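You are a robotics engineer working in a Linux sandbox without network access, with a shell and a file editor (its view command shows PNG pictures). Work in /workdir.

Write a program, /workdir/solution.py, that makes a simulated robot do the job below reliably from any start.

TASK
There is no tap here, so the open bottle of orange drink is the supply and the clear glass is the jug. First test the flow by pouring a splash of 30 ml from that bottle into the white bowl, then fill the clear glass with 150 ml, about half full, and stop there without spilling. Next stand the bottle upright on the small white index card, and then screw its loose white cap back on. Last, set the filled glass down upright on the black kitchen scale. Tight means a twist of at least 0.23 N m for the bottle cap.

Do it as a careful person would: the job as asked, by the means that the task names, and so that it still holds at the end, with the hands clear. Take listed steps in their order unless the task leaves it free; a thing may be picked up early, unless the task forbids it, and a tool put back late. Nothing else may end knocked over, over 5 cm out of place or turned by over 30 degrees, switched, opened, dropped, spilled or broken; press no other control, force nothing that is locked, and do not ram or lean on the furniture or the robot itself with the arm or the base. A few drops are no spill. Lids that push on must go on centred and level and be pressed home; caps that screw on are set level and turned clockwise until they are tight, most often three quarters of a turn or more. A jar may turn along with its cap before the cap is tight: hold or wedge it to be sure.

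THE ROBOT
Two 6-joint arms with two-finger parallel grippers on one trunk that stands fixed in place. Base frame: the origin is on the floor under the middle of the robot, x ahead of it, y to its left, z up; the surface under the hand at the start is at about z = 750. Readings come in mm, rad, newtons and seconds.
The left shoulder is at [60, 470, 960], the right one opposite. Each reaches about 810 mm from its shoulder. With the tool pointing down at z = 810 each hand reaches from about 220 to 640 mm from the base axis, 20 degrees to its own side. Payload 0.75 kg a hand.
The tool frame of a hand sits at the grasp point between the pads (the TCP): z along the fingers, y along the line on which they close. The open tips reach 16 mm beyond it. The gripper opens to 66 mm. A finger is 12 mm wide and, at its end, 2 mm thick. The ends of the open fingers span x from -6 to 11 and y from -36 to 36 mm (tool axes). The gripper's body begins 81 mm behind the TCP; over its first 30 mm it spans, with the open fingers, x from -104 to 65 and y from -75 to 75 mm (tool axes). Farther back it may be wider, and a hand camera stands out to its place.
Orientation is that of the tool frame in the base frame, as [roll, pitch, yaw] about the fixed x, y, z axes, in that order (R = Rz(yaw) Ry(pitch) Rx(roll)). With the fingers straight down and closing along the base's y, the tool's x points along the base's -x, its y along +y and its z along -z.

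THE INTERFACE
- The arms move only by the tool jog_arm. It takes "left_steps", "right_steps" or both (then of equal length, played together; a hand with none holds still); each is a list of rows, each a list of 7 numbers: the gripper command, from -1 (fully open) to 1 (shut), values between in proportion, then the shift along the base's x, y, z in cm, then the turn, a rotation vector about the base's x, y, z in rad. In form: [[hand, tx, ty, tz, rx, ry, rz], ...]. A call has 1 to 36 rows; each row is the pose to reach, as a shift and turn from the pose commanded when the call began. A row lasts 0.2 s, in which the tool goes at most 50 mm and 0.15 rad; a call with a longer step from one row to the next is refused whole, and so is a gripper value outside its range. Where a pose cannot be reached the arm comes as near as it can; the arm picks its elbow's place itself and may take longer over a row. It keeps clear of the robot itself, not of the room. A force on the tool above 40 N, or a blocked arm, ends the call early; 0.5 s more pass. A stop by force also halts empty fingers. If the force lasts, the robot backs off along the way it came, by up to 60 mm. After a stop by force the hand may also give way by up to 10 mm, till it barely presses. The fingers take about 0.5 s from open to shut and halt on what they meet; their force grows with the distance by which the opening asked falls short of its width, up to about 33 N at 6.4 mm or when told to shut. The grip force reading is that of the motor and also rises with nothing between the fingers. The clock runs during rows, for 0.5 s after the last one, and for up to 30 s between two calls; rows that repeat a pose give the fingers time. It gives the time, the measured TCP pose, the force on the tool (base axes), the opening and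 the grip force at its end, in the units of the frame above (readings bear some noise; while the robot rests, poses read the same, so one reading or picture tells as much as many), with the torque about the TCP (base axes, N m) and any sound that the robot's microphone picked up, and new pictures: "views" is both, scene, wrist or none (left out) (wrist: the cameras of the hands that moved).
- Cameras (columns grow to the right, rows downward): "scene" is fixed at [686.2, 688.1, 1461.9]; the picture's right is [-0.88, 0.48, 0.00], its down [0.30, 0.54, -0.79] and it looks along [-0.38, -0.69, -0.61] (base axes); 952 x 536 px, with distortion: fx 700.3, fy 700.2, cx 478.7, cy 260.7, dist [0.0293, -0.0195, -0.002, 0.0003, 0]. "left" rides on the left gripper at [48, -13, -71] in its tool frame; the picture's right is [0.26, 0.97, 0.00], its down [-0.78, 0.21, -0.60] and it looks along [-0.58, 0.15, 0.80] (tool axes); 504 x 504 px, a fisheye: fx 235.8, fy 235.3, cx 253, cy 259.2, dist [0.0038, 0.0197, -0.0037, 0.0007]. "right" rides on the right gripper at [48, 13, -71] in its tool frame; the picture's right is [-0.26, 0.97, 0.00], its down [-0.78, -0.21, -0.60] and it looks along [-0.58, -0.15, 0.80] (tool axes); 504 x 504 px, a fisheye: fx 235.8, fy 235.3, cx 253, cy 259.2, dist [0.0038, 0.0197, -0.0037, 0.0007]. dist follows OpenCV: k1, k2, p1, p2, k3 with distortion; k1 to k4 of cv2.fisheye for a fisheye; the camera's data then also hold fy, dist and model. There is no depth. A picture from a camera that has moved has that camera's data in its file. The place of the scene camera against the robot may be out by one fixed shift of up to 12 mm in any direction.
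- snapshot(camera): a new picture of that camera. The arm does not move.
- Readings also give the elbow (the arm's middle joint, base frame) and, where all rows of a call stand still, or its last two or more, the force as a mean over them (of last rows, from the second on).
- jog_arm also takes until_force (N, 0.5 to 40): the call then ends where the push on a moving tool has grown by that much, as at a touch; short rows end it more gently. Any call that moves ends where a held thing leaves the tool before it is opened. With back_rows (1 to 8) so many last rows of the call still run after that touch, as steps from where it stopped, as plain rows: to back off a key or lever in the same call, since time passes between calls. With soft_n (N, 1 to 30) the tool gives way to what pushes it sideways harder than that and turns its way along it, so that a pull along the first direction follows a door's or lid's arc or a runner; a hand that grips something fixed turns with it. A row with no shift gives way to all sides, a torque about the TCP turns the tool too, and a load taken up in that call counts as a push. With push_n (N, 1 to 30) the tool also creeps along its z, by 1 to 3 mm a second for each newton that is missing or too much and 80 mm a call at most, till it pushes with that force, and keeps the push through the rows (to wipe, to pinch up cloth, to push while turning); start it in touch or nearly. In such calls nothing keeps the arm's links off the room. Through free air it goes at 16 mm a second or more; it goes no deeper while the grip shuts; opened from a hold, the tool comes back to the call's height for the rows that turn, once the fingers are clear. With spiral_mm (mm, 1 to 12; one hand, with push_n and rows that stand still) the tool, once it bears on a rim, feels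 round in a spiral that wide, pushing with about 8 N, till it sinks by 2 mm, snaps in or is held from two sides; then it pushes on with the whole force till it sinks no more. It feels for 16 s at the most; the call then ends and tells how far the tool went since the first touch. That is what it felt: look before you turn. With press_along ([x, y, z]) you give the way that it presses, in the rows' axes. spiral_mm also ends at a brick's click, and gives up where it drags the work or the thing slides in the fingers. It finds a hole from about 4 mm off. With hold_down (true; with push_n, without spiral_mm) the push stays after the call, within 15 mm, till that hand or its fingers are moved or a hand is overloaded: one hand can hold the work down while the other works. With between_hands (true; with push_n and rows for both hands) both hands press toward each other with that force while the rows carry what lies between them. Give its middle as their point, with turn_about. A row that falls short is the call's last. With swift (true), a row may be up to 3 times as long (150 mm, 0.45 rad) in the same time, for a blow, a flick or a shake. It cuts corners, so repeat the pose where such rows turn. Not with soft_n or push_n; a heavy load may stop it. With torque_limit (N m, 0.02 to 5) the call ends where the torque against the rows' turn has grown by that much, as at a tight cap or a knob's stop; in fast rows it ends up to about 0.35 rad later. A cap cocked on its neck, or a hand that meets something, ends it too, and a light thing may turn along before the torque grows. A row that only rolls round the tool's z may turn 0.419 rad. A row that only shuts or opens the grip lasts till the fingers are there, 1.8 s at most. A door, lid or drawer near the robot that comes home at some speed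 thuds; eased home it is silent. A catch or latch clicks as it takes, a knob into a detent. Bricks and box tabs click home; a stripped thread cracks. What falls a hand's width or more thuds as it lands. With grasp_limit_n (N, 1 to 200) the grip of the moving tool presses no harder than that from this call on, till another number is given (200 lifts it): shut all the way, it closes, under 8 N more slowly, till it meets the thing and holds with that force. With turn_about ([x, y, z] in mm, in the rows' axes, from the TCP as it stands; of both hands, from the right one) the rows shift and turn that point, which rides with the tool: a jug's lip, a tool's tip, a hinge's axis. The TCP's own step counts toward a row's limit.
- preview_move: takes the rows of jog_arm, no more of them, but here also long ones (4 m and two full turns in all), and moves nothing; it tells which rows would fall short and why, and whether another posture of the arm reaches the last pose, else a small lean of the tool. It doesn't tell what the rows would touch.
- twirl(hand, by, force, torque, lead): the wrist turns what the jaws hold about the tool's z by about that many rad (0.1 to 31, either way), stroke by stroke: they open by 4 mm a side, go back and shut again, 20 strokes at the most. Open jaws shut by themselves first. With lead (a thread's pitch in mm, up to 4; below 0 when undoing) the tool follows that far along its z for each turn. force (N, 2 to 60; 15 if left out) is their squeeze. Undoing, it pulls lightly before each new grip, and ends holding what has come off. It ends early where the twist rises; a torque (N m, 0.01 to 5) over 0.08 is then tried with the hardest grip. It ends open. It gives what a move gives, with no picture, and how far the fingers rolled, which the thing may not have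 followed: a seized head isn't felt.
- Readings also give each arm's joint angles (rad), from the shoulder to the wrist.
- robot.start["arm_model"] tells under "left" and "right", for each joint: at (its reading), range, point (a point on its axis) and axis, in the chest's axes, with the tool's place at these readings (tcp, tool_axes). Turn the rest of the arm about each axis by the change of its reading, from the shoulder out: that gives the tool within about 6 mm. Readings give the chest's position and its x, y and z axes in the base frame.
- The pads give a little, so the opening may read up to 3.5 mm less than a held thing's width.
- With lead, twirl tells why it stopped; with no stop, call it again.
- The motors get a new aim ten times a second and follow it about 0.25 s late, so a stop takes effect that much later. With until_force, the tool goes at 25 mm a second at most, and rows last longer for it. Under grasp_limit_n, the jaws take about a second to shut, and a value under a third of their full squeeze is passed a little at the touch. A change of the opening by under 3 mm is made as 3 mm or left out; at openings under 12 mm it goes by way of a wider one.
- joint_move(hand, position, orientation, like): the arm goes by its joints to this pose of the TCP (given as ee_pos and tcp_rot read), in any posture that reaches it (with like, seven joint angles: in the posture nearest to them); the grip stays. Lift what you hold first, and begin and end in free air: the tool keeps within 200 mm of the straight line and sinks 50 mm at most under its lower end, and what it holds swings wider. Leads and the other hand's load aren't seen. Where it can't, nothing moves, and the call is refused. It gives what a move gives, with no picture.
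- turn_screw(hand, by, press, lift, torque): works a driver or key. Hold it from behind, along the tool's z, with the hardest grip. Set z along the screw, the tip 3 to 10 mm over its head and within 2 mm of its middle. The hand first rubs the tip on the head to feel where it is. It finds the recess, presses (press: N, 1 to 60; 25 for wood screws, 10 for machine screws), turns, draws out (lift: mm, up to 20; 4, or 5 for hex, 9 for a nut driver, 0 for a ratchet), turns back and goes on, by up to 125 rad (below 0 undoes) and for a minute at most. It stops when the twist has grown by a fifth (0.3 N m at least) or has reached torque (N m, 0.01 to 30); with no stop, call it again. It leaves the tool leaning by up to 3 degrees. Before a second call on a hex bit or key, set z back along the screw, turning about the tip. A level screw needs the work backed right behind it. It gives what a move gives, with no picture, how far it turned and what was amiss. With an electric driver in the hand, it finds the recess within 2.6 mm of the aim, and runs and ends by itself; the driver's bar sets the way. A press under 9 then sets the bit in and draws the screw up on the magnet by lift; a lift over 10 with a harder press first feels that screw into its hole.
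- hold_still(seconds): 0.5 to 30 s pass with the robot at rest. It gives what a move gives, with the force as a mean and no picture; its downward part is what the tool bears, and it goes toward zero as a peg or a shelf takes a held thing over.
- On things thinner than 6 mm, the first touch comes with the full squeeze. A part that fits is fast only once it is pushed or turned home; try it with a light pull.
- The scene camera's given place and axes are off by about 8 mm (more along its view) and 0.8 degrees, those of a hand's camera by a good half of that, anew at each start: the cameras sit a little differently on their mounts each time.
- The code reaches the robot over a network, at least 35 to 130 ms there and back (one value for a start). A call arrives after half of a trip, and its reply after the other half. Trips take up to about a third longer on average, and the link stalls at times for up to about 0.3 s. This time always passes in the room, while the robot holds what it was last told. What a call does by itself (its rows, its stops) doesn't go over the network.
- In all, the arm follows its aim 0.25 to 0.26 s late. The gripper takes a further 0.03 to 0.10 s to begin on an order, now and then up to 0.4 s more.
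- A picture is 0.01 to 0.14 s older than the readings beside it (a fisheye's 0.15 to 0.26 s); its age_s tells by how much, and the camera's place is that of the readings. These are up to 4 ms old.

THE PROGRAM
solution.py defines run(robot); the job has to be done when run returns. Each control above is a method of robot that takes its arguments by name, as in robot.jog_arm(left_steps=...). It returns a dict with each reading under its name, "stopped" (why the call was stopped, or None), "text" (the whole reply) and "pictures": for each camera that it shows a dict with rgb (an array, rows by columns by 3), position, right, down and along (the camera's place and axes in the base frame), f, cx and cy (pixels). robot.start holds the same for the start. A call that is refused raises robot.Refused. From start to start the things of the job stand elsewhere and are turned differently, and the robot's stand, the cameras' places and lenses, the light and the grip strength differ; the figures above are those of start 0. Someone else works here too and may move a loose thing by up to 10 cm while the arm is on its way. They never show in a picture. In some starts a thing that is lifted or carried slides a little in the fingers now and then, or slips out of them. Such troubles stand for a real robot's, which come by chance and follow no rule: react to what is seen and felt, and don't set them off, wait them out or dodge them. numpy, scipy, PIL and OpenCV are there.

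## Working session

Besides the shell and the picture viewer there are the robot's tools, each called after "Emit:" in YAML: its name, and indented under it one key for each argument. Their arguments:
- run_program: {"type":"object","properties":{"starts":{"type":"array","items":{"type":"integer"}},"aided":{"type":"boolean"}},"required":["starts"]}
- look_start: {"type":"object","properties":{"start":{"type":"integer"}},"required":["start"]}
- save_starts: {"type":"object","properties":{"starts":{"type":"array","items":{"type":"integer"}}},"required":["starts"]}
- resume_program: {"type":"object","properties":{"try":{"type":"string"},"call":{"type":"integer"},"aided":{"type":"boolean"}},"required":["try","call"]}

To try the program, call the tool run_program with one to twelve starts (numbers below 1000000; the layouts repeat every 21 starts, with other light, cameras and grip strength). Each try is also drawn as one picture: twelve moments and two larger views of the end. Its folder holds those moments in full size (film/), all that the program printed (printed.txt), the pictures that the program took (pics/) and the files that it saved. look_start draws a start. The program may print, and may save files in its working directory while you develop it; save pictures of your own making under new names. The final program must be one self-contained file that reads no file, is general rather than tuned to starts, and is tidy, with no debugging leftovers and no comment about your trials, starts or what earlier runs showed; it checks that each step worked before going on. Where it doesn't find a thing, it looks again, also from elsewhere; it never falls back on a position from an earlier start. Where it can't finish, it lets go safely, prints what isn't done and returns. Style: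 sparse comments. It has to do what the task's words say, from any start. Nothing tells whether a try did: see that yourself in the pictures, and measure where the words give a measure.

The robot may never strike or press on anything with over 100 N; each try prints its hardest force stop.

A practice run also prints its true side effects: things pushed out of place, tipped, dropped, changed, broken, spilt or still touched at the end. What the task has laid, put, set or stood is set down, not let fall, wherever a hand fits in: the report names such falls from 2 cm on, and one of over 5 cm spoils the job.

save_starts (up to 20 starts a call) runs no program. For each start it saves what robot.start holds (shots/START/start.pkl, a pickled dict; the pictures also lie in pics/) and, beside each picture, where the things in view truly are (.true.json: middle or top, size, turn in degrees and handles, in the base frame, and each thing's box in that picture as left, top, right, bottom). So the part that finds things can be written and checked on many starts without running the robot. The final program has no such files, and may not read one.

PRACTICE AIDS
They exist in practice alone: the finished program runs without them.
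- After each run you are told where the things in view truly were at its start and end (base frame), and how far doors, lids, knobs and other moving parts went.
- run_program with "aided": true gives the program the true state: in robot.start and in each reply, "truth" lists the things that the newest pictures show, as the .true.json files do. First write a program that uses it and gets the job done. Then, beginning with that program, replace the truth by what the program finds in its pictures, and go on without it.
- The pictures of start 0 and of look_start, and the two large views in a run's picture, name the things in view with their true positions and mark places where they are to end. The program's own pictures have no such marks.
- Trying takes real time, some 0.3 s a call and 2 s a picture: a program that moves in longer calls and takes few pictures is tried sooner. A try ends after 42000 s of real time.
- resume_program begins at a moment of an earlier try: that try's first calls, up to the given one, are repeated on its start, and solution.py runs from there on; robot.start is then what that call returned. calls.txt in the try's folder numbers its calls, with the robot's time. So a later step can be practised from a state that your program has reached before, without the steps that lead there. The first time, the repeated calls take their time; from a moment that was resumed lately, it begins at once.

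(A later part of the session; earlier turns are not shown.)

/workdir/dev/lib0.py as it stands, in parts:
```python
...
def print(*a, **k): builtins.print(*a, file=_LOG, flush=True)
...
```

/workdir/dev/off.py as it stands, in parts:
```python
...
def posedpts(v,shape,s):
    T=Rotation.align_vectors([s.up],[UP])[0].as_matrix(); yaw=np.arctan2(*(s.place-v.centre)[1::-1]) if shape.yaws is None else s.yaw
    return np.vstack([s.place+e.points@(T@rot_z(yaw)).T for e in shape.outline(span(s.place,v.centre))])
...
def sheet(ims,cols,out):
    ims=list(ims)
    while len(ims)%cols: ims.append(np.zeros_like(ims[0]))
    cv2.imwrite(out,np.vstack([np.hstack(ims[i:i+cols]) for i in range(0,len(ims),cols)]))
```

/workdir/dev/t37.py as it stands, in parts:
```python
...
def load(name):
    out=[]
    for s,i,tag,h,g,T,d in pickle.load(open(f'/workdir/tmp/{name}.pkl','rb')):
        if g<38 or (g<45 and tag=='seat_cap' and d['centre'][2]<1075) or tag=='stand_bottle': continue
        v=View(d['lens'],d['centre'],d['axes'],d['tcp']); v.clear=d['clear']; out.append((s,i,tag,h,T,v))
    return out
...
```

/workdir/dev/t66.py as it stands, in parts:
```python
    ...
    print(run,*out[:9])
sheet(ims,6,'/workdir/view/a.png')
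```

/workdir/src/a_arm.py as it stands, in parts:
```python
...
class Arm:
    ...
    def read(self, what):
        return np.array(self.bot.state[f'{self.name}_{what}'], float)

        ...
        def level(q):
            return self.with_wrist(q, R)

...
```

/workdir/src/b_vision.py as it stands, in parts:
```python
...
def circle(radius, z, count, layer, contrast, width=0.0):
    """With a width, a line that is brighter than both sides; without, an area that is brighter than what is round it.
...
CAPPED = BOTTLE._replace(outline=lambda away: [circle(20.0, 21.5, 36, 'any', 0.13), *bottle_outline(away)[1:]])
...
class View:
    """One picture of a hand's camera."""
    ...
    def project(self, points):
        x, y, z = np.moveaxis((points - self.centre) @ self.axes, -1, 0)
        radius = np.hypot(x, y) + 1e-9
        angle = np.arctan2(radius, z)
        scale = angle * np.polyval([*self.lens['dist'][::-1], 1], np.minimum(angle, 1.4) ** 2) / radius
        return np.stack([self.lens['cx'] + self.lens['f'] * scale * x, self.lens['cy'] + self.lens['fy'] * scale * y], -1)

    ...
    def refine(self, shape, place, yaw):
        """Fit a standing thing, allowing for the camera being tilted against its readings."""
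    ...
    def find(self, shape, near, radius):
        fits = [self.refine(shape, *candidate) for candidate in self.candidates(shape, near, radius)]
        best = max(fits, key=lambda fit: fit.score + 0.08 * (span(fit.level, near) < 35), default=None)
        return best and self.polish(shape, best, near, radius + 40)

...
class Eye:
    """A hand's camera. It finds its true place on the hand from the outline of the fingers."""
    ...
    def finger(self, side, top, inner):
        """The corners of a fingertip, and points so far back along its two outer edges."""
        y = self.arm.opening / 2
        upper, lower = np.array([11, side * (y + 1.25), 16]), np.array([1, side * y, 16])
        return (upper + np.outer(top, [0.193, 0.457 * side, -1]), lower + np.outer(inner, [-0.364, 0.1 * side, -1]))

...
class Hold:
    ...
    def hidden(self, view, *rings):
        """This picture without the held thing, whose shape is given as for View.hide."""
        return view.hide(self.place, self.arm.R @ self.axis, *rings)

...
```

Emit:
run_program:
  starts: [105,106,107,108,109,110,111,112,113,114,115,116]

```text
start 105: the program ran to its end; ended at 766 s after 496 calls; force stops 0; side effects: none; picture: runs/029_start105/film.png
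truly, at the start (base frame, mm): sports drink bottle middle [488.0, 10.0, 852.0], turned -11.0 degrees; cereal bowl middle [384.0, 306.0, 784.0], turned 12.0 degrees; tumbler middle [500.0, 110.0, 796.0], turned 180.0 degrees; index card middle [471.0, -206.0, 751.0], turned 90.0 degrees; kitchen scale middle [314.0, 36.0, 759.0], turned 92.0 degrees; bottle cap middle [380.0, -90.0, 757.0], turned -90.0 degrees; kitchen scale tare button middle [398.0, 94.0, 769.0], slid to -0.0 (shut 0.0, open 2.0); shaker lid middle [627.0, 285.0, 831.0], turned -52.0 degrees; pepper dial middle [626.0, 286.0, 830.0], turned to 90.0 degrees (shut 0.0, open 90.0); paracord middle [580.0, 203.0, 753.0]; shaker lid middle [656.0, 248.0, 831.0], turned -70.0 degrees; salt dial middle [657.0, 248.0, 830.0], turned to 0.0 degrees (shut 0.0, open 90.0)
truly, at the end (base frame, mm): sports drink bottle middle [464.0, -206.0, 854.0], turned -14.0 degrees; cereal bowl middle [384.0, 306.0, 784.0], turned 12.0 degrees; tumbler middle [316.0, 28.0, 814.0], turned 165.0 degrees; index card middle [470.0, -207.0, 751.0], turned 89.0 degrees; kitchen scale middle [314.0, 36.0, 759.0], turned 92.0 degrees; bottle cap middle [464.0, -206.0, 952.0], turned -34.0 degrees; shaker lid middle [627.0, 285.0, 831.0], turned -52.0 degrees; pepper dial middle [626.0, 286.0, 830.0], turned to 90.0 degrees (shut 0.0, open 90.0); paracord offcut middle [521.0, -406.0, 752.0]; paracord offcut middle [516.0, 576.0, 752.0]; shaker lid middle [656.0, 248.0, 831.0], turned -70.0 degrees; salt dial middle [657.0, 248.0, 830.0], turned to 0.0 degrees (shut 0.0, open 90.0); pepper shaker middle [627.0, 285.0, 791.0], turned -52.0 degrees; black plunger middle [574.0, -622.0, 756.0], slid to -0.0 (shut 0.0, open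 4.0); paracord middle [603.0, -265.0, 753.0]; cord lock middle [585.0, -619.0, 756.0], turned -75.0 degrees
truly, parts that move: kitchen scale tare button slides from 0 (shut) to 2 (open) mm: -0 at the start, -0 to -0 on the way, -0 at the end; pepper dial turns from 0 (shut) to 90 (open) degrees: 90 at the start, 90 to 90 on the way, 90 at the end; salt dial turns from 0 (shut) to 90 (open) degrees: 0 at the start, 0 to 0 on the way, 0 at the end; black plunger slides from 0 (shut) to 4 (open) mm: -0 at the start, -0 to -0 on the way, -0 at the end; left sunglasses arm turns from 0 (shut) to 82 (open) degrees: -0 at the start, -0 to -0 on the way, -0 at the end; right sunglasses arm turns from 0 (shut) to 90 (open) degrees: 0 at the start, 0 to 0 on the way, 0 at the end; spark wheel turns from 0 (shut) to 360 (open) degrees: 0 at the start, 0 to 0 on the way, 0 at the end
The bowl holds about 33 ml.
The glass holds about 154 ml.
Done.

start 106: the program ran to its end; ended at 682 s after 519 calls; force stops 4, the hardest at 40 N; side effects: none; picture: runs/029_start106/film.png
truly, at the start (base frame, mm): sports drink bottle middle [504.0, -92.0, 852.0], turned 81.0 degrees; cereal bowl middle [391.0, 302.0, 784.0], turned -125.0 degrees; tumbler middle [512.0, 10.0, 796.0], turned -7.0 degrees; index card middle [480.0, -200.0, 751.0], turned -90.0 degrees; kitchen scale middle [332.0, 57.0, 759.0], turned -7.0 degrees; bottle cap middle [380.0, -140.0, 757.0], turned -90.0 degrees; kitchen scale tare button middle [377.0, -35.0, 769.0], slid to -0.0 (shut 0.0, open 2.0); paracord middle [603.0, -315.0, 753.0]; paracord offcut middle [521.0, -456.0, 752.0]; paracord middle [580.0, 153.0, 753.0]; beaded sleeve middle [675.0, -251.0, 758.0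], turned 130.0 degrees; lighter middle [679.0, -247.0, 758.0], turned 130.0 degrees; shaker lid middle [627.0, 235.0, 831.0], turned -52.0 degrees; pepper dial middle [626.0, 236.0, 830.0], turned to 90.0 degrees (shut 0.0, open 90.0)
truly, at the end (base frame, mm): sports drink bottle middle [483.0, -207.0, 854.0], turned 81.0 degrees; cereal bowl middle [391.0, 302.0, 784.0], turned -125.0 degrees; tumbler middle [332.0, 54.0, 814.0], turned -14.0 degrees; index card middle [480.0, -200.0, 751.0], turned -90.0 degrees; kitchen scale middle [332.0, 57.0, 759.0], turned -7.0 degrees; bottle cap middle [483.0, -207.0, 952.0], turned -30.0 degrees; paracord offcut middle [521.0, -456.0, 752.0]; paracord offcut middle [516.0, 526.0, 752.0]; shaker lid middle [627.0, 235.0, 831.0], turned -52.0 degrees; pepper dial middle [626.0, 236.0, 830.0], turned to 90.0 degrees (shut 0.0, open 90.0); paracord middle [603.0, -315.0, 753.0]; pepper shaker middle [627.0, 235.0, 791.0], turned -52.0 degrees; shaker lid middle [656.0, 198.0, 831.0], turned -70.0 degrees; salt dial middle [657.0, 198.0, 830.0], turned to 0.0 degrees (shut 0.0, open 90.0); candle lid middle [750.0, -400.0, 791.0], turned -90.0 degrees; cord lock middle [585.0, -669.0, 756.0], turned -75.0 degrees
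truly, parts that move: kitchen scale tare button slides from 0 (shut) to 2 (open) mm: -0 at the start, -0 to -0 on the way, -0 at the end; pepper dial turns from 0 (shut) to 90 (open) degrees: 90 at the start, 90 to 90 on the way, 90 at the end; salt dial turns from 0 (shut) to 90 (open) degrees: 0 at the start, 0 to 0 on the way, 0 at the end; left sunglasses arm turns from 0 (shut) to 82 (open) degrees: -0 at the start, -0 to -0 on the way, -0 at the end; right sunglasses arm turns from 0 (shut) to 90 (open) degrees: 0 at the start, 0 to 0 on the way, 0 at the end; black plunger slides from 0 (shut) to 4 (open) mm: -0 at the start, -0 to -0 on the way, -0 at the end
The bowl holds about 31 ml.
Gripping anew, as the bottle has slid.
Gripping anew, as the bottle has slid.
Gripping anew, as the bottle has slid.
The glass holds about 154 ml.
Done.

start 107: the program ran to its end; ended at 511 s after 359 calls; force stops 0; side effects: none; picture: runs/029_start107/film.png
truly, at the start (base frame, mm): sports drink bottle middle [493.0, -27.0, 852.0], turned 30.0 degrees; cereal bowl middle [347.0, 347.0, 784.0], turned -168.0 degrees; tumbler middle [488.0, 177.0, 796.0], turned -16.0 degrees; index card middle [496.0, -176.0, 751.0], turned -75.0 degrees; kitchen scale middle [340.0, 73.0, 759.0], turned 0.0 degrees; shaker lid middle [627.0, 285.0, 831.0], turned -52.0 degrees; pepper dial middle [626.0, 286.0, 830.0], turned to 90.0 degrees (shut 0.0, open 90.0); bottle cap middle [380.0, -90.0, 757.0], turned -90.0 degrees; kitchen scale tare button middle [395.0, -13.0, 769.0], slid to -0.0 (shut 0.0, open 2.0); shaker lid middle [656.0, 248.0, 831.0], turned -70.0 degrees; salt dial middle [657.0, 248.0, 830.0], turned to 0.0 degrees (shut 0.0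, open 90.0); pepper shaker middle [627.0, 285.0, 791.0], turned -52.0 degrees; paracord middle [580.0, 203.0, 753.0]; salt shaker middle [656.0, 248.0, 791.0], turned -70.0 degrees
truly, at the end (base frame, mm): sports drink bottle middle [492.0, -180.0, 854.0], turned 18.0 degrees; cereal bowl middle [347.0, 347.0, 784.0], turned -168.0 degrees; tumbler middle [341.0, 72.0, 814.0], turned -31.0 degrees; index card middle [496.0, -176.0, 751.0], turned -75.0 degrees; kitchen scale middle [340.0, 73.0, 759.0], turned 0.0 degrees; bottle cap middle [492.0, -180.0, 952.0], turned -37.0 degrees; shaker lid middle [627.0, 285.0, 831.0], turned -52.0 degrees; pepper dial middle [626.0, 286.0, 830.0], turned to 90.0 degrees (shut 0.0, open 90.0); paracord offcut middle [521.0, -406.0, 752.0]; paracord offcut middle [516.0, 576.0, 752.0]; shaker lid middle [656.0, 248.0, 831.0], turned -70.0 degrees; salt dial middle [657.0, 248.0, 830.0], turned to 0.0 degrees (shut 0.0, open 90.0); pepper shaker middle [627.0, 285.0, 791.0], turned -52.0 degrees; cord lock middle [585.0, -619.0, 756.0], turned -75.0 degrees; paracord middle [603.0, -265.0, 753.0]; salt shaker middle [656.0, 248.0, 791.0], turned -70.0 degrees
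truly, parts that move: pepper dial turns from 0 (shut) to 90 (open) degrees: 90 at the start, 90 to 90 on the way, 90 at the end; kitchen scale tare button slides from 0 (shut) to 2 (open) mm: -0 at the start, -0 to -0 on the way, -0 at the end; salt dial turns from 0 (shut) to 90 (open) degrees: 0 at the start, 0 to 0 on the way, 0 at the end; left sunglasses arm turns from 0 (shut) to 82 (open) degrees: -0 at the start, -0 to -0 on the way, -0 at the end; right sunglasses arm turns from 0 (shut) to 90 (open) degrees: 0 at the start, 0 to 0 on the way, 0 at the end
The bowl holds about 29 ml.
The glass holds about 145 ml.
Done.

start 108: the program ran to its end; ended at 480 s after 354 calls; force stops 0; side effects: none; picture: runs/029_start108/film.png
truly, at the start (base frame, mm): sports drink bottle middle [539.0, 12.0, 852.0], turned -9.0 degrees; cereal bowl middle [369.0, 358.0, 784.0], turned 36.0 degrees; tumbler middle [536.0, 209.0, 796.0], turned -169.0 degrees; index card middle [527.0, -141.0, 751.0], turned 92.0 degrees; kitchen scale middle [365.0, 120.0, 759.0], turned -90.0 degrees; kitchen scale tare button middle [279.0, 65.0, 769.0], slid to -0.0 (shut 0.0, open 2.0); bottle cap middle [430.0, -40.0, 757.0], turned -90.0 degrees; cord lock middle [635.0, -569.0, 756.0], turned -75.0 degrees; paracord middle [630.0, 253.0, 753.0]
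truly, at the end (base frame, mm): sports drink bottle middle [528.0, -133.0, 854.0], turned -19.0 degrees; cereal bowl middle [369.0, 358.0, 784.0], turned 36.0 degrees; tumbler middle [362.0, 108.0, 814.0], turned 173.0 degrees; index card middle [528.0, -141.0, 751.0], turned 92.0 degrees; kitchen scale middle [365.0, 120.0, 759.0], turned -90.0 degrees; bottle cap middle [528.0, -133.0, 952.0], turned -52.0 degrees; shaker lid middle [676.0, 336.0, 831.0], turned -52.0 degrees; pepper dial middle [676.0, 336.0, 830.0], turned to 90.0 degrees (shut 0.0, open 90.0); paracord offcut middle [571.0, -356.0, 752.0]; shaker lid middle [706.0, 298.0, 831.0], turned -70.0 degrees; salt dial middle [707.0, 298.0, 830.0], turned to 0.0 degrees (shut 0.0, open 90.0); pepper shaker middle [676.0, 336.0, 791.0], turned -52.0 degrees; paracord offcut middle [566.0, 626.0, 752.0]; cord lock middle [635.0, -569.0, 756.0], turned -75.0 degrees; salt shaker middle [706.0, 298.0, 791.0], turned -70.0 degrees; paracord middle [630.0, 253.0, 753.0]
truly, parts that move: kitchen scale tare button slides from 0 (shut) to 2 (open) mm: -0 at the start, -0 to -0 on the way, -0 at the end; pepper dial turns from 0 (shut) to 90 (open) degrees: 90 at the start, 90 to 90 on the way, 90 at the end; salt dial turns from 0 (shut) to 90 (open) degrees: 0 at the start, 0 to 0 on the way, 0 at the end; right sunglasses arm turns from 0 (shut) to 90 (open) degrees: 0 at the start, 0 to 0 on the way, 0 at the end; left sunglasses arm turns from 0 (shut) to 82 (open) degrees: -0 at the start, -0 to -0 on the way, -0 at the end; gas lever slides from 0 (shut) to 3 (open) mm: -0 at the start, -0 to -0 on the way, -0 at the end
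The bowl holds about 25 ml.
The glass holds about 148 ml.
Done.

start 109: the program ran to its end; ended at 404 s after 322 calls; force stops 2, the hardest at 40 N; side effects: spilled 6 ml or g; something was spilt; picture: runs/029_start109/film.png
truly, at the start (base frame, mm): sports drink bottle middle [561.0, -68.0, 852.0], turned 3.0 degrees; cereal bowl middle [474.0, 212.0, 784.0], turned -2.0 degrees; tumbler middle [552.0, 79.0, 796.0], turned -87.0 degrees; index card middle [545.0, -216.0, 751.0], turned 93.0 degrees; kitchen scale middle [365.0, 20.0, 759.0], turned -90.0 degrees; bottle cap middle [430.0, -140.0, 757.0], turned -90.0 degrees; kitchen scale tare button middle [279.0, -35.0, 769.0], slid to -0.0 (shut 0.0, open 2.0)
truly, at the end (base frame, mm): sports drink bottle middle [462.0, 412.0, 852.0], turned 26.0 degrees; cereal bowl middle [474.0, 212.0, 784.0], turned -2.0 degrees; tumbler middle [552.0, 79.0, 796.0], turned -87.0 degrees; index card middle [530.0, -193.0, 751.0], turned 94.0 degrees; kitchen scale middle [365.0, 20.0, 759.0], turned -90.0 degrees; paracord offcut middle [571.0, -456.0, 752.0]; paracord offcut middle [566.0, 526.0, 752.0]; shaker lid middle [677.0, 235.0, 831.0], turned -52.0 degrees; pepper dial middle [676.0, 236.0, 830.0], turned to 90.0 degrees (shut 0.0, open 90.0); paracord middle [653.0, -315.0, 753.0]; pepper shaker middle [677.0, 235.0, 791.0], turned -52.0 degrees; shaker lid middle [706.0, 198.0, 831.0], turned -70.0 degrees; salt dial middle [707.0, 198.0, 830.0], turned to 0.0 degrees (shut 0.0, open 90.0)
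truly, parts that move: kitchen scale tare button slides from 0 (shut) to 2 (open) mm: -0 at the start, -0 to -0 on the way, -0 at the end; pepper dial turns from 0 (shut) to 90 (open) degrees: 90 at the start, 90 to 90 on the way, 90 at the end; salt dial turns from 0 (shut) to 90 (open) degrees: 0 at the start, 0 to 0 on the way, 0 at the end; left sunglasses arm turns from 0 (shut) to 82 (open) degrees: -0 at the start, -0 to -0 on the way, -0 at the end; right sunglasses arm turns from 0 (shut) to 90 (open) degrees: 0 at the start, 0 to 0 on the way, 0 at the end; spark wheel turns from 0 (shut) to 360 (open) degrees: 0 at the start, 0 to 0 on the way, 0 at the end; green plunger slides from 0 (shut) to 4 (open) mm: -0 at the start, -0 to -0 on the way, -0 at the end
Looking for the bottle, as the left hand lost what it held.
The bowl holds about 33 ml.
Gripping anew, as the bottle has slid.
The glass holds about 147 ml.
Stopped, as the right hand cannot reach [428.0, 379.0, 945.0]. Not done: stand the bottle on the card; screw the cap on; set the glass on the scale

start 110: the program ran to its end; ended at 645 s after 507 calls; force stops 0; side effects: none; picture: runs/029_start110/film.png
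truly, at the start (base frame, mm): sports drink bottle middle [505.0, -25.0, 852.0], turned -94.0 degrees; cereal bowl middle [436.0, 287.0, 784.0], turned 77.0 degrees; tumbler middle [481.0, 66.0, 796.0], turned 179.0 degrees; index card middle [501.0, -176.0, 751.0], turned -88.0 degrees; kitchen scale middle [289.0, 66.0, 759.0], turned 177.0 degrees; kitchen scale tare button middle [239.0, 155.0, 769.0], slid to -0.0 (shut 0.0, open 2.0); bottle cap middle [380.0, -90.0, 757.0], turned -90.0 degrees
truly, at the end (base frame, mm): sports drink bottle middle [498.0, -175.0, 854.0], turned -98.0 degrees; cereal bowl middle [436.0, 287.0, 784.0], turned 77.0 degrees; tumbler middle [298.0, 62.0, 814.0], turned 168.0 degrees; index card middle [501.0, -176.0, 751.0], turned -87.0 degrees; kitchen scale middle [289.0, 66.0, 759.0], turned 177.0 degrees; bottle cap middle [498.0, -175.0, 952.0], turned -49.0 degrees; shaker lid middle [627.0, 285.0, 831.0], turned -52.0 degrees; pepper dial middle [626.0, 286.0, 830.0], turned to 90.0 degrees (shut 0.0, open 90.0); paracord offcut middle [521.0, -406.0, 752.0]; shaker lid middle [656.0, 248.0, 831.0], turned -70.0 degrees; paracord offcut middle [516.0, 576.0, 752.0]; salt dial middle [657.0, 248.0, 830.0], turned to 0.0 degrees (shut 0.0, open 90.0); pepper shaker middle [627.0, 285.0, 791.0], turned -52.0 degrees; cord lock middle [585.0, -619.0, 756.0], turned -75.0 degrees; paracord middle [603.0, -265.0, 753.0]; salt shaker middle [656.0, 248.0, 791.0], turned -70.0 degrees
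truly, parts that move: kitchen scale tare button slides from 0 (shut) to 2 (open) mm: -0 at the start, -0 to -0 on the way, -0 at the end; black plunger slides from 0 (shut) to 4 (open) mm: -0 at the start, -0 to -0 on the way, -0 at the end; pepper dial turns from 0 (shut) to 90 (open) degrees: 90 at the start, 90 to 90 on the way, 90 at the end; salt dial turns from 0 (shut) to 90 (open) degrees: 0 at the start, 0 to 0 on the way, 0 at the end; left sunglasses arm turns from 0 (shut) to 82 (open) degrees: -0 at the start, -0 to -0 on the way, -0 at the end; right sunglasses arm turns from 0 (shut) to 90 (open) degrees: 0 at the start, 0 to 0 on the way, 0 at the end; spark wheel turns from 0 (shut) to 360 (open) degrees: 0 at the start, 0 to 0 on the way, 0 at the end
Looking for the bottle, as the left hand lost what it held.
Gripping anew, as the bottle has slid.
The bowl holds about 25 ml.
Gripping anew, as the bottle has slid.
The glass holds about 144 ml.
Done.

start 111: the program ran to its end; ended at 995 s after 709 calls; force stops 0; side effects: none; picture: runs/029_start111/film.png
truly, at the start (base frame, mm): sports drink bottle middle [482.0, -35.0, 852.0], turned -169.0 degrees; cereal bowl middle [385.0, 287.0, 784.0], turned 4.0 degrees; tumbler middle [487.0, 79.0, 796.0], turned -84.0 degrees; index card middle [476.0, -203.0, 751.0], turned -16.0 degrees; kitchen scale middle [315.0, 70.0, 759.0], turned -90.0 degrees; kitchen scale tare button middle [229.0, 15.0, 769.0], slid to -0.0 (shut 0.0, open 2.0); black plunger middle [574.0, -621.0, 756.0], slid to -0.0 (shut 0.0, open 4.0); cord lock middle [585.0, -619.0, 756.0], turned -75.0 degrees; bottle cap middle [380.0, -90.0, 757.0], turned -90.0 degrees
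truly, at the end (base frame, mm): sports drink bottle middle [449.0, -210.0, 854.0], turned 170.0 degrees; cereal bowl middle [385.0, 287.0, 784.0], turned 4.0 degrees; tumbler middle [316.0, 63.0, 814.0], turned -94.0 degrees; index card middle [475.0, -203.0, 751.0], turned -15.0 degrees; kitchen scale middle [315.0, 70.0, 759.0], turned -90.0 degrees; bottle cap middle [449.0, -210.0, 952.0], turned -71.0 degrees; shaker lid middle [626.0, 286.0, 831.0], turned -52.0 degrees; pepper dial middle [626.0, 286.0, 830.0], turned to 90.0 degrees (shut 0.0, open 90.0); paracord offcut middle [521.0, -406.0, 752.0]; paracord offcut middle [516.0, 576.0, 752.0]; shaker lid middle [656.0, 248.0, 831.0], turned -70.0 degrees; salt dial middle [657.0, 248.0, 830.0], turned to 0.0 degrees (shut 0.0, open 90.0); pepper shaker middle [626.0, 286.0, 791.0], turned -52.0 degrees; black plunger middle [574.0, -621.0, 756.0], slid to -0.0 (shut 0.0, open 4.0); cord lock middle [585.0, -619.0, 756.0], turned -75.0 degrees; paracord middle [603.0, -265.0, 753.0]
truly, parts that move: kitchen scale tare button slides from 0 (shut) to 2 (open) mm: -0 at the start, -0 to -0 on the way, -0 at the end; black plunger slides from 0 (shut) to 4 (open) mm: -0 at the start, -0 to -0 on the way, -0 at the end; pepper dial turns from 0 (shut) to 90 (open) degrees: 90 at the start, 90 to 90 on the way, 90 at the end; salt dial turns from 0 (shut) to 90 (open) degrees: 0 at the start, 0 to 0 on the way, 0 at the end; left sunglasses arm turns from 0 (shut) to 82 (open) degrees: -0 at the start, -0 to -0 on the way, -0 at the end; right sunglasses arm turns from 0 (shut) to 90 (open) degrees: 0 at the start, 0 to 0 on the way, 0 at the end
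Gripping anew, as the bottle has slid.
The bowl holds about 30 ml.
The glass holds about 150 ml.
Gripping anew, as the cap did not go onto the neck.
Done.

start 112: the program ran to its end; ended at 496 s after 379 calls; force stops 0; side effects: none; picture: runs/029_start112/film.png
truly, at the start (base frame, mm): sports drink bottle middle [543.0, 34.0, 852.0], turned 25.0 degrees; cereal bowl middle [447.0, 344.0, 784.0], turned -22.0 degrees; tumbler middle [543.0, 183.0, 796.0], turned 89.0 degrees; index card middle [532.0, -135.0, 751.0], turned 3.0 degrees; kitchen scale middle [345.0, 102.0, 759.0], turned 84.0 degrees; kitchen scale tare button middle [436.0, 147.0, 769.0], slid to -0.0 (shut 0.0, open 2.0); black plunger middle [624.0, -571.0, 756.0], slid to -0.0 (shut 0.0, open 4.0); cord lock middle [635.0, -569.0, 756.0], turned -75.0 degrees
truly, at the end (base frame, mm): sports drink bottle middle [533.0, -134.0, 854.0], turned 16.0 degrees; cereal bowl middle [447.0, 344.0, 784.0], turned -22.0 degrees; tumbler middle [348.0, 87.0, 814.0], turned 73.0 degrees; index card middle [532.0, -135.0, 751.0], turned 3.0 degrees; kitchen scale middle [345.0, 102.0, 759.0], turned 84.0 degrees; bottle cap middle [533.0, -134.0, 952.0], turned -27.0 degrees; shaker lid middle [676.0, 336.0, 831.0], turned -52.0 degrees; pepper dial middle [676.0, 336.0, 830.0], turned to 90.0 degrees (shut 0.0, open 90.0); paracord offcut middle [571.0, -356.0, 752.0]; shaker lid middle [706.0, 298.0, 831.0], turned -70.0 degrees; salt dial middle [707.0, 298.0, 830.0], turned to 0.0 degrees (shut 0.0, open 90.0); pepper shaker middle [676.0, 336.0, 791.0], turned -52.0 degrees; black plunger middle [624.0, -571.0, 756.0], slid to -0.0 (shut 0.0, open 4.0);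 paracord offcut middle [566.0, 626.0, 752.0]; cord lock middle [635.0, -569.0, 756.0], turned -75.0 degrees; salt shaker middle [706.0, 298.0, 791.0], turned -70.0 degrees
truly, parts that move: kitchen scale tare button slides from 0 (shut) to 2 (open) mm: -0 at the start, -0 to -0 on the way, -0 at the end; black plunger slides from 0 (shut) to 4 (open) mm: -0 at the start, -0 to -0 on the way, -0 at the end; pepper dial turns from 0 (shut) to 90 (open) degrees: 90 at the start, 90 to 90 on the way, 90 at the end; salt dial turns from 0 (shut) to 90 (open) degrees: 0 at the start, 0 to 0 on the way, 0 at the end; left sunglasses arm turns from 0 (shut) to 82 (open) degrees: -0 at the start, -0 to -0 on the way, -0 at the end; right sunglasses arm turns from 0 (shut) to 90 (open) degrees: 0 at the start, 0 to 0 on the way, 0 at the end; gas lever slides from 0 (shut) to 3 (open) mm: -0 at the start, -0 to -0 on the way, -0 at the end; spark wheel turns from 0 (shut) to 360 (open) degrees: 0 at the start, 0 to 0 on the way, 0 at the end
The bowl holds about 31 ml.
The glass holds about 147 ml.
Done.

start 113: the program ran to its end; ended at 620 s after 433 calls; force stops 0; side effects: none; picture: runs/029_start113/film.png
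truly, at the start (base frame, mm): sports drink bottle middle [499.0, -95.0, 852.0], turned 1.0 degrees; cereal bowl middle [391.0, 320.0, 784.0], turned -108.0 degrees; tumbler middle [497.0, 17.0, 796.0], turned 162.0 degrees; index card middle [480.0, -200.0, 751.0], turned -90.0 degrees; kitchen scale middle [333.0, 32.0, 759.0], turned -4.0 degrees; kitchen scale tare button middle [382.0, -58.0, 769.0], slid to -0.0 (shut 0.0, open 2.0); bottle cap middle [380.0, -140.0, 757.0], turned -90.0 degrees; paracord middle [580.0, 153.0, 753.0]; shaker lid middle [627.0, 235.0, 831.0], turned -52.0 degrees; pepper dial middle [626.0, 236.0, 830.0], turned to 90.0 degrees (shut 0.0, open 90.0)
truly, at the end (base frame, mm): sports drink bottle middle [477.0, -189.0, 854.0], turned -7.0 degrees; cereal bowl middle [391.0, 320.0, 784.0], turned -108.0 degrees; tumbler middle [497.0, 17.0, 796.0], turned 162.0 degrees; index card middle [475.0, -192.0, 751.0], turned -89.0 degrees; kitchen scale middle [333.0, 32.0, 759.0], turned -4.0 degrees; bottle cap middle [477.0, -189.0, 952.0], turned -51.0 degrees; paracord offcut middle [521.0, -456.0, 752.0]; paracord offcut middle [516.0, 526.0, 752.0]; shaker lid middle [627.0, 235.0, 831.0], turned -52.0 degrees; pepper dial middle [626.0, 236.0, 830.0], turned to 90.0 degrees (shut 0.0, open 90.0); paracord middle [603.0, -315.0, 753.0]; pepper shaker middle [627.0, 235.0, 791.0], turned -52.0 degrees; shaker lid middle [656.0, 198.0, 831.0], turned -70.0 degrees; salt dial middle [657.0, 198.0, 830.0], turned to 0.0 degrees (shut 0.0, open 90.0); candle lid middle [750.0, -400.0, 791.0], turned -90.0 degrees
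truly, parts that move: kitchen scale tare button slides from 0 (shut) to 2 (open) mm: -0 at the start, -0 to -0 on the way, -0 at the end; pepper dial turns from 0 (shut) to 90 (open) degrees: 90 at the start, 90 to 90 on the way, 90 at the end; salt dial turns from 0 (shut) to 90 (open) degrees: 0 at the start, 0 to 0 on the way, 0 at the end; left sunglasses arm turns from 0 (shut) to 82 (open) degrees: -0 at the start, -0 to -0 on the way, -0 at the end; right sunglasses arm turns from 0 (shut) to 90 (open) degrees: 0 at the start, 0 to 0 on the way, 0 at the end; spark wheel turns from 0 (shut) to 360 (open) degrees: 0 at the start, 0 to 0 on the way, 0 at the end
The bowl holds about 33 ml.
The glass holds about 147 ml.
Stopped, as the bottle could not be approached. Not done: screw the cap on; set the glass on the scale

start 114: the program ran to its end; ended at 715 s after 512 calls; force stops 2, the hardest at 40 N; side effects: none; picture: runs/029_start114/film.png
truly, at the start (base frame, mm): sports drink bottle middle [560.0, -40.0, 852.0], turned -90.0 degrees; cereal bowl middle [528.0, 340.0, 784.0], turned 87.0 degrees; tumbler middle [532.0, 61.0, 796.0], turned 6.0 degrees; index card middle [547.0, -183.0, 751.0], turned 100.0 degrees; kitchen scale middle [350.0, 84.0, 759.0], turned 160.0 degrees; bottle cap middle [430.0, -90.0, 757.0], turned -90.0 degrees; kitchen scale tare button middle [328.0, 184.0, 769.0], slid to -0.0 (shut 0.0, open 2.0)
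truly, at the end (base frame, mm): sports drink bottle middle [542.0, -178.0, 854.0], turned -94.0 degrees; cereal bowl middle [528.0, 340.0, 784.0], turned 87.0 degrees; tumbler middle [337.0, 75.0, 814.0], turned 4.0 degrees; index card middle [544.0, -179.0, 751.0], turned 101.0 degrees; kitchen scale middle [350.0, 84.0, 759.0], turned 160.0 degrees; bottle cap middle [542.0, -178.0, 952.0], turned -46.0 degrees; paracord offcut middle [571.0, -406.0, 752.0]; shaker lid middle [676.0, 286.0, 831.0], turned -52.0 degrees; pepper dial middle [676.0, 286.0, 830.0], turned to 90.0 degrees (shut 0.0, open 90.0); pepper shaker middle [676.0, 286.0, 791.0], turned -52.0 degrees; shaker lid middle [706.0, 248.0, 831.0], turned -70.0 degrees; salt dial middle [707.0, 248.0, 830.0], turned to 0.0 degrees (shut 0.0, open 90.0); cord lock middle [635.0, -619.0, 756.0], turned -75.0 degrees; paracord middle [653.0, -265.0, 753.0]; salt shaker middle [706.0, 248.0, 791.0], turned -70.0 degrees
truly, parts that move: kitchen scale tare button slides from 0 (shut) to 2 (open) mm: -0 at the start, -0 to -0 on the way, -0 at the end; pepper dial turns from 0 (shut) to 90 (open) degrees: 90 at the start, 90 to 90 on the way, 90 at the end; salt dial turns from 0 (shut) to 90 (open) degrees: 0 at the start, 0 to 0 on the way, 0 at the end; left sunglasses arm turns from 0 (shut) to 82 (open) degrees: -0 at the start, -0 to -0 on the way, -0 at the end; right sunglasses arm turns from 0 (shut) to 90 (open) degrees: 0 at the start, 0 to 0 on the way, 0 at the end; spark wheel turns from 0 (shut) to 360 (open) degrees: 0 at the start, 0 to 0 on the way, 0 at the end; black plunger slides from 0 (shut) to 4 (open) mm: -0 at the start, -0 to -0 on the way, -0 at the end
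Looking for the bottle, as the left hand lost what it held.
The bowl holds about 36 ml.
The glass holds about 157 ml.
Gripping anew, as the bottle has slid.
Looking for the bottle, as the right hand lost what it held.
Done.

start 115: the program ran to its end; ended at 551 s after 399 calls; force stops 0; side effects: none; picture: runs/029_start115/film.png
truly, at the start (base frame, mm): sports drink bottle middle [545.0, -39.0, 852.0], turned 24.0 degrees; cereal bowl middle [463.0, 281.0, 784.0], turned -96.0 degrees; tumbler middle [523.0, 130.0, 796.0], turned -39.0 degrees; index card middle [530.0, -150.0, 751.0], turned -90.0 degrees; kitchen scale middle [340.0, 67.0, 759.0], turned 3.0 degrees; kitchen scale tare button middle [399.0, -16.0, 769.0], slid to -0.0 (shut 0.0, open 2.0); cord lock middle [635.0, -619.0, 756.0], turned -75.0 degrees; bottle cap middle [430.0, -90.0, 757.0], turned -90.0 degrees
truly, at the end (base frame, mm): sports drink bottle middle [533.0, -159.0, 854.0], turned 24.0 degrees; cereal bowl middle [463.0, 281.0, 784.0], turned -96.0 degrees; tumbler middle [348.0, 71.0, 814.0], turned -48.0 degrees; index card middle [530.0, -150.0, 751.0], turned -91.0 degrees; kitchen scale middle [340.0, 67.0, 759.0], turned 3.0 degrees; bottle cap middle [533.0, -159.0, 952.0], turned -55.0 degrees; paracord offcut middle [571.0, -406.0, 752.0]; shaker lid middle [676.0, 286.0, 831.0], turned -52.0 degrees; pepper dial middle [676.0, 286.0, 830.0], turned to 90.0 degrees (shut 0.0, open 90.0); paracord offcut middle [566.0, 576.0, 752.0]; shaker lid middle [706.0, 248.0, 831.0], turned -70.0 degrees; pepper shaker middle [676.0, 286.0, 791.0], turned -52.0 degrees; salt dial middle [707.0, 248.0, 830.0], turned to 0.0 degrees (shut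 0.0, open 90.0); cord lock middle [635.0, -619.0, 756.0], turned -75.0 degrees; paracord middle [653.0, -265.0, 753.0]; salt shaker middle [706.0, 248.0, 791.0], turned -70.0 degrees
truly, parts that move: kitchen scale tare button slides from 0 (shut) to 2 (open) mm: -0 at the start, -0 to -0 on the way, -0 at the end; pepper dial turns from 0 (shut) to 90 (open) degrees: 90 at the start, 90 to 90 on the way, 90 at the end; salt dial turns from 0 (shut) to 90 (open) degrees: 0 at the start, 0 to 0 on the way, 0 at the end; left sunglasses arm turns from 0 (shut) to 82 (open) degrees: -0 at the start, -0 to -0 on the way, -0 at the end; right sunglasses arm turns from 0 (shut) to 90 (open) degrees: 0 at the start, 0 to 0 on the way, 0 at the end
The bowl holds about 30 ml.
The glass holds about 160 ml.
Done.

start 116: the program ran to its end; ended at 663 s after 453 calls; force stops 0; side effects: none; picture: runs/029_start116/film.png
truly, at the start (base frame, mm): sports drink bottle middle [554.0, -6.0, 852.0], turned -169.0 degrees; cereal bowl middle [488.0, 333.0, 784.0], turned -19.0 degrees; tumbler middle [540.0, 90.0, 796.0], turned -90.0 degrees; index card middle [553.0, -183.0, 751.0], turned -96.0 degrees; kitchen scale middle [386.0, 69.0, 759.0], turned 171.0 degrees; kitchen scale tare button middle [344.0, 162.0, 769.0], slid to -0.0 (shut 0.0, open 2.0); bottle cap middle [430.0, -90.0, 757.0], turned -90.0 degrees; paracord middle [630.0, 203.0, 753.0]; shaker lid middle [677.0, 285.0, 831.0], turned -52.0 degrees; pepper dial middle [676.0, 286.0, 830.0], turned to 90.0 degrees (shut 0.0, open 90.0)
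truly, at the end (base frame, mm): sports drink bottle middle [548.0, -164.0, 854.0], turned 174.0 degrees; cereal bowl middle [488.0, 333.0, 784.0], turned -19.0 degrees; tumbler middle [383.0, 68.0, 814.0], turned -99.0 degrees; index card middle [553.0, -176.0, 751.0], turned -96.0 degrees; kitchen scale middle [386.0, 69.0, 759.0], turned 171.0 degrees; bottle cap middle [548.0, -164.0, 952.0], turned -49.0 degrees; paracord offcut middle [571.0, -406.0, 752.0]; shaker lid middle [677.0, 285.0, 831.0], turned -52.0 degrees; pepper dial middle [676.0, 286.0, 830.0], turned to 90.0 degrees (shut 0.0, open 90.0); paracord offcut middle [566.0, 576.0, 752.0]; shaker lid middle [706.0, 248.0, 831.0], turned -70.0 degrees; pepper shaker middle [677.0, 285.0, 791.0], turned -52.0 degrees; salt dial middle [707.0, 248.0, 830.0], turned to 0.0 degrees (shut 0.0, open 90.0); paracord middle [653.0, -265.0, 753.0]; kitchen scale tare button middle [344.0, 162.0, 769.0], slid to -0.0 (shut 0.0, open 2.0); salt shaker middle [706.0, 248.0, 791.0], turned -70.0 degrees
truly, parts that move: kitchen scale tare button slides from 0 (shut) to 2 (open) mm: -0 at the start, -0 to -0 on the way, -0 at the end; pepper dial turns from 0 (shut) to 90 (open) degrees: 90 at the start, 90 to 90 on the way, 90 at the end; salt dial turns from 0 (shut) to 90 (open) degrees: 0 at the start, 0 to 0 on the way, 0 at the end; left sunglasses arm turns from 0 (shut) to 82 (open) degrees: -0 at the start, -0 to -0 on the way, -0 at the end; right sunglasses arm turns from 0 (shut) to 90 (open) degrees: 0 at the start, 0 to 0 on the way, 0 at the end; black plunger slides from 0 (shut) to 4 (open) mm: -0 at the start, -0 to -0 on the way, -0 at the end; spark wheel turns from 0 (shut) to 360 (open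) degrees: 0 at the start, 0 to 0 on the way, 0 at the end
The bowl holds about 33 ml.
The glass holds about 147 ml.
Done.
```

```bash
cd /workdir; ls runs/029_start113 runs/029_start113/film; ls runs/029_start113/pics | wc -l; ls runs/029_start113/pics | tail -8; cat runs/029_start113/pics/$(ls runs/029_start113/pics | grep json | tail -1); tail -5 runs/029_start113/calls.txt; for d in runs/029_*; do stat -c '%y %n' $d/printed.txt $d/solution.py | cut -c12-19,36- | tr '\n' ' '; echo; done
```

```text
runs/029_start113:
calls.txt
film
film.png
pics
printed.txt
solution.py

runs/029_start113/film:
00_0s.png
01_30s.png
02_56s.png
03_94s.png
04_121s.png
05_153s.png
06_193s.png
07_239s.png
08_300s.png
09_419s.png
10_523s.png
11_620s.png
328
461_right.json
461_right.png
463_right.json
463_right.png
467_right.json
467_right.png
471_right.json
471_right.png
{"position": [507.0, 97.6, 1065.2], "right": [0.5328, -0.81, -0.2449], "down": [-0.6628, -0.2196, -0.7158], "along": [0.526, 0.5438, -0.654], "f": 235.8, "cx": 253.0, "cy": 259.2, "fy": 235.3, "dist": [0.0038, 0.0197, -0.0037, 0.0007], "model": "fisheye", "age_s": 0.161}429 609.6 s jog_arm
430 610.6 s jog_arm
431 618.0 s jog_arm
432 619.5 s jog_arm
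433 620.5 s jog_arm
05:10:23 runs/029_start105/printed.txt 02:44:34 runs/029_start105/solution.py 
05:05:08 runs/029_start106/printed.txt 02:45:06 runs/029_start106/solution.py 
06:07:49 runs/029_start107/printed.txt 02:44:33 runs/029_start107/solution.py 
04:50:52 runs/029_start108/printed.txt 02:45:06 runs/029_start108/solution.py 
04:47:58 runs/029_start109/printed.txt 02:45:03 runs/029_start109/solution.py 
05:04:36 runs/029_start110/printed.txt 02:44:03 runs/029_start110/solution.py 
05:10:25 runs/029_start111/printed.txt 02:44:06 runs/029_start111/solution.py 
04:41:00 runs/029_start112/printed.txt 02:44:36 runs/029_start112/solution.py 
05:04:01 runs/029_start113/printed.txt 02:44:05 runs/029_start113/solution.py 
05:04:41 runs/029_start114/printed.txt 02:44:06 runs/029_start114/solution.py 
04:39:16 runs/029_start115/printed.txt 02:44:35 runs/029_start115/solution.py 
04:49:31 runs/029_start116/printed.txt 02:45:08 runs/029_start116/solution.py 
```

View /workdir/runs/029_start113/film.png

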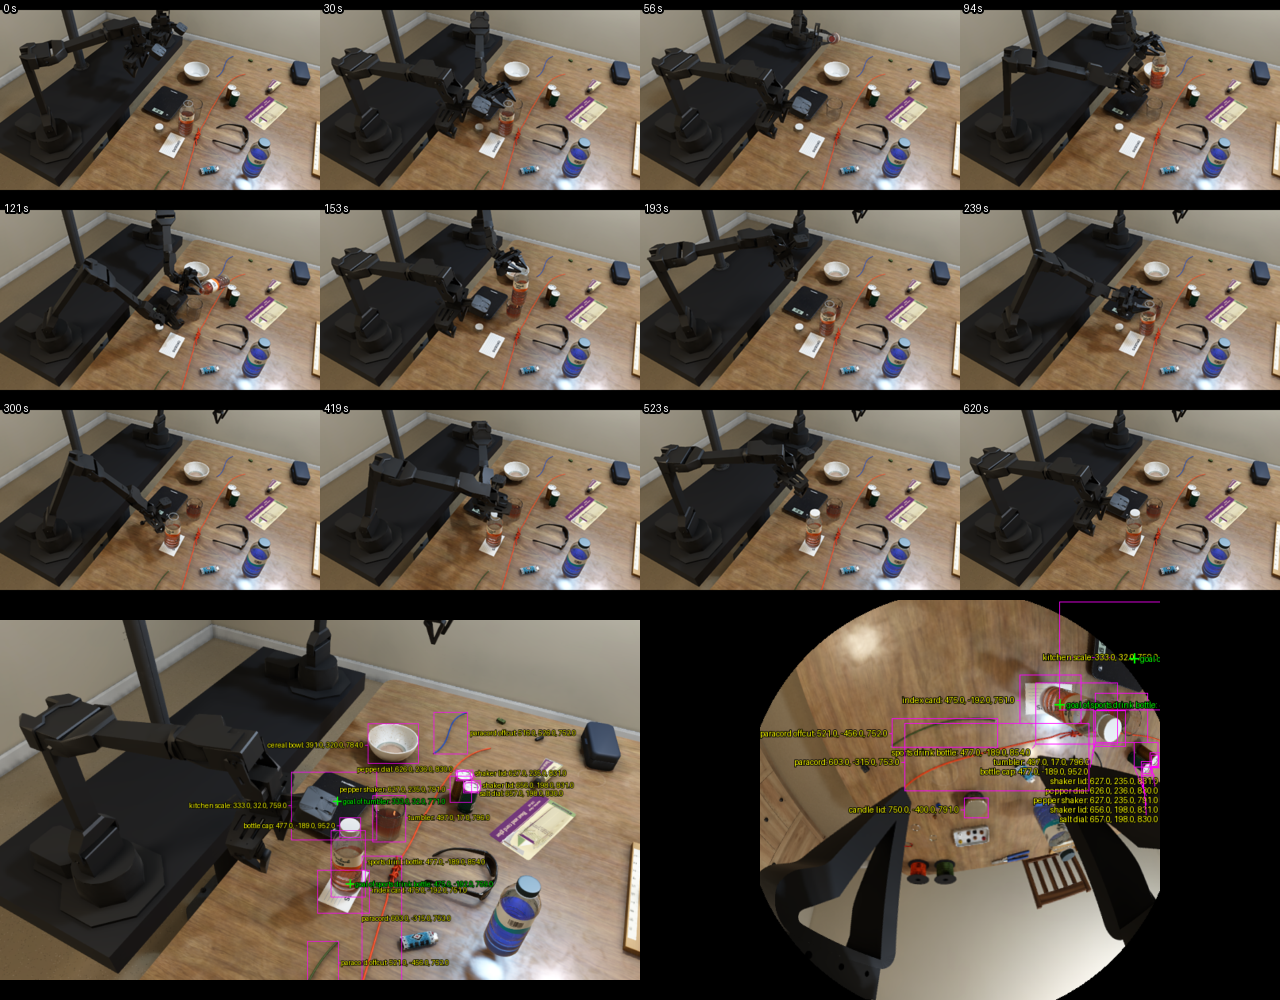

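```bash
cd /workdir; cat > dev/u0.py <<'E'
exec(open('/workdir/dev/off.py').read())
import os
MOUNT={'left':(np.array([48,-13,-71.]),np.array([[.26,.97,0],[-.78,.21,-.6],[-.58,.15,.8]]).T),'right':(np.array([48,13,-71.]),np.array([[-.26,.97,0],[-.78,-.21,-.6],[-.58,-.15,.8]]).T)}
def pics(run): return sorted(glob.glob(f'/workdir/runs/{run}/pics/*.json'),key=lambda p:int(os.path.basename(p).split('_')[0]))
def uview(p,opening=66):
    d=json.load(open(p)); d['rgb']=cv2.imread(p[:-4]+'png')[:,:,::-1].copy(); h=p.split('_')[-1][:-5]
    A=np.array([d['right'],d['down'],d['along']]).T; c=np.array(d['position']); m,M=MOUNT[h]
    R=Rotation.from_matrix(A@np.linalg.inv(M)).as_matrix(); tcp=c-R@m
    e=Eye.__new__(Eye); e.arm=type('A',(),dict(opening=opening))(); hidden=[]
    for side in (-1,1):
        top,inner=e.finger(side,np.linspace(80,0,9),np.linspace(0,95,9)); hidden.append(tcp+np.vstack([top,inner,[-10,150*side,-80]])@R.T)
    v=View(d,c,A,tcp,hidden); v.R=R; v.name=os.path.basename(p)[:-5]; return v
E
cat > dev/t86.py <<'E'
exec(open('/workdir/dev/u0.py').read())
ims=[]
for p in pics('029_start113')[-14:]:
    v=uview(p); s=v.find(CAPPED,(477,-189),130); 
    print(v.name,v.tcp.round(),*( [round(s.score,2),s.level.round()] if s else []), end=' ')
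    t=v.refine(CAPPED,np.array([477,-189,939.]),0); print('| at truth',round(t.score,2),t.level.round(),flush=True)
    im=v.lens['rgb'][:,:,::-1].copy()
    if s:
        for q in v.project(posedpts(v,CAPPED,s)): cv2.circle(im,tuple(q.round().astype(int)),1,(0,255,0),-1)
    cv2.putText(im,v.name,(3,20),0,.7,(0,255,255),2); ims.append(cv2.resize(im,(380,380),interpolation=cv2.INTER_AREA))
sheet(ims[-12:],4,'/workdir/view/a.png')
E
timeout 500 python3 dev/t86.py; grep -c . runs/029_start113/calls.txt; grep snapshot runs/029_start113/calls.txt | tail -14 | tr '\n' ';'
```

```text
392_right [ 483. -202.  980.] 0.8 [ 476. -206.  941.] | at truth 0.46 [ 477. -190.  941.]
401_right [ 482. -202.  981.] 0.8 [ 476. -206.  940.] | at truth 0.43 [ 476. -190.  941.]
410_right [ 484. -201.  979.] 0.81 [ 476. -205.  940.] | at truth 0.41 [ 479. -196.  943.]
423_right [ 483. -201.  979.] 0.75 [ 475. -199.  939.] | at truth 0.38 [ 474. -195.  941.]
437_right [ 404. -204.  980.] 0.67 [ 619. -104.  932.] | at truth 0.46 [ 469. -193.  941.]
441_right [ 529. -141. 1017.] 0.56 [ 476. -185.  949.] | at truth 0.6 [ 476. -185.  948.]
445_right [ 419. -244. 1089.] 0.74 [ 466. -203.  935.] | at truth 0.33 [ 480. -194.  932.]
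447_right [ 361. -163. 1091.] 0.74 [ 466. -199.  927.] | at truth 0.32 [ 477. -183.  933.]
450_right [ 478.   36. 1051.] 0.25 [484. -48. 932.] | at truth 0.0 [ 477. -189.  937.]
454_right [554. 144. 993.] | at truth 0.0 [ 477. -189.  937.]
461_right [ 356. -161. 1091.] 0.73 [ 462. -203.  933.] | at truth 0.34 [ 485. -180.  931.]
463_right [ 419. -242. 1093.] 0.74 [ 466. -204.  935.] | at truth 0.29 [ 485. -186.  929.]
467_right [ 499.   47. 1020.] | at truth 0.0 [ 477. -189.  937.]
471_right [ 554.  146. 1010.] | at truth 0.0 [ 477. -189.  937.]
433
353 414.9 s snapshot;361 433.1 s snapshot;369 450.9 s snapshot;381 468.6 s snapshot;394 507.3 s snapshot;398 514.0 s snapshot;401 523.2 s snapshot;403 528.3 s snapshot;406 539.8 s snapshot;410 547.2 s snapshot;416 569.8 s snapshot;418 574.7 s snapshot;421 587.0 s snapshot;425 594.6 s snapshot;
```

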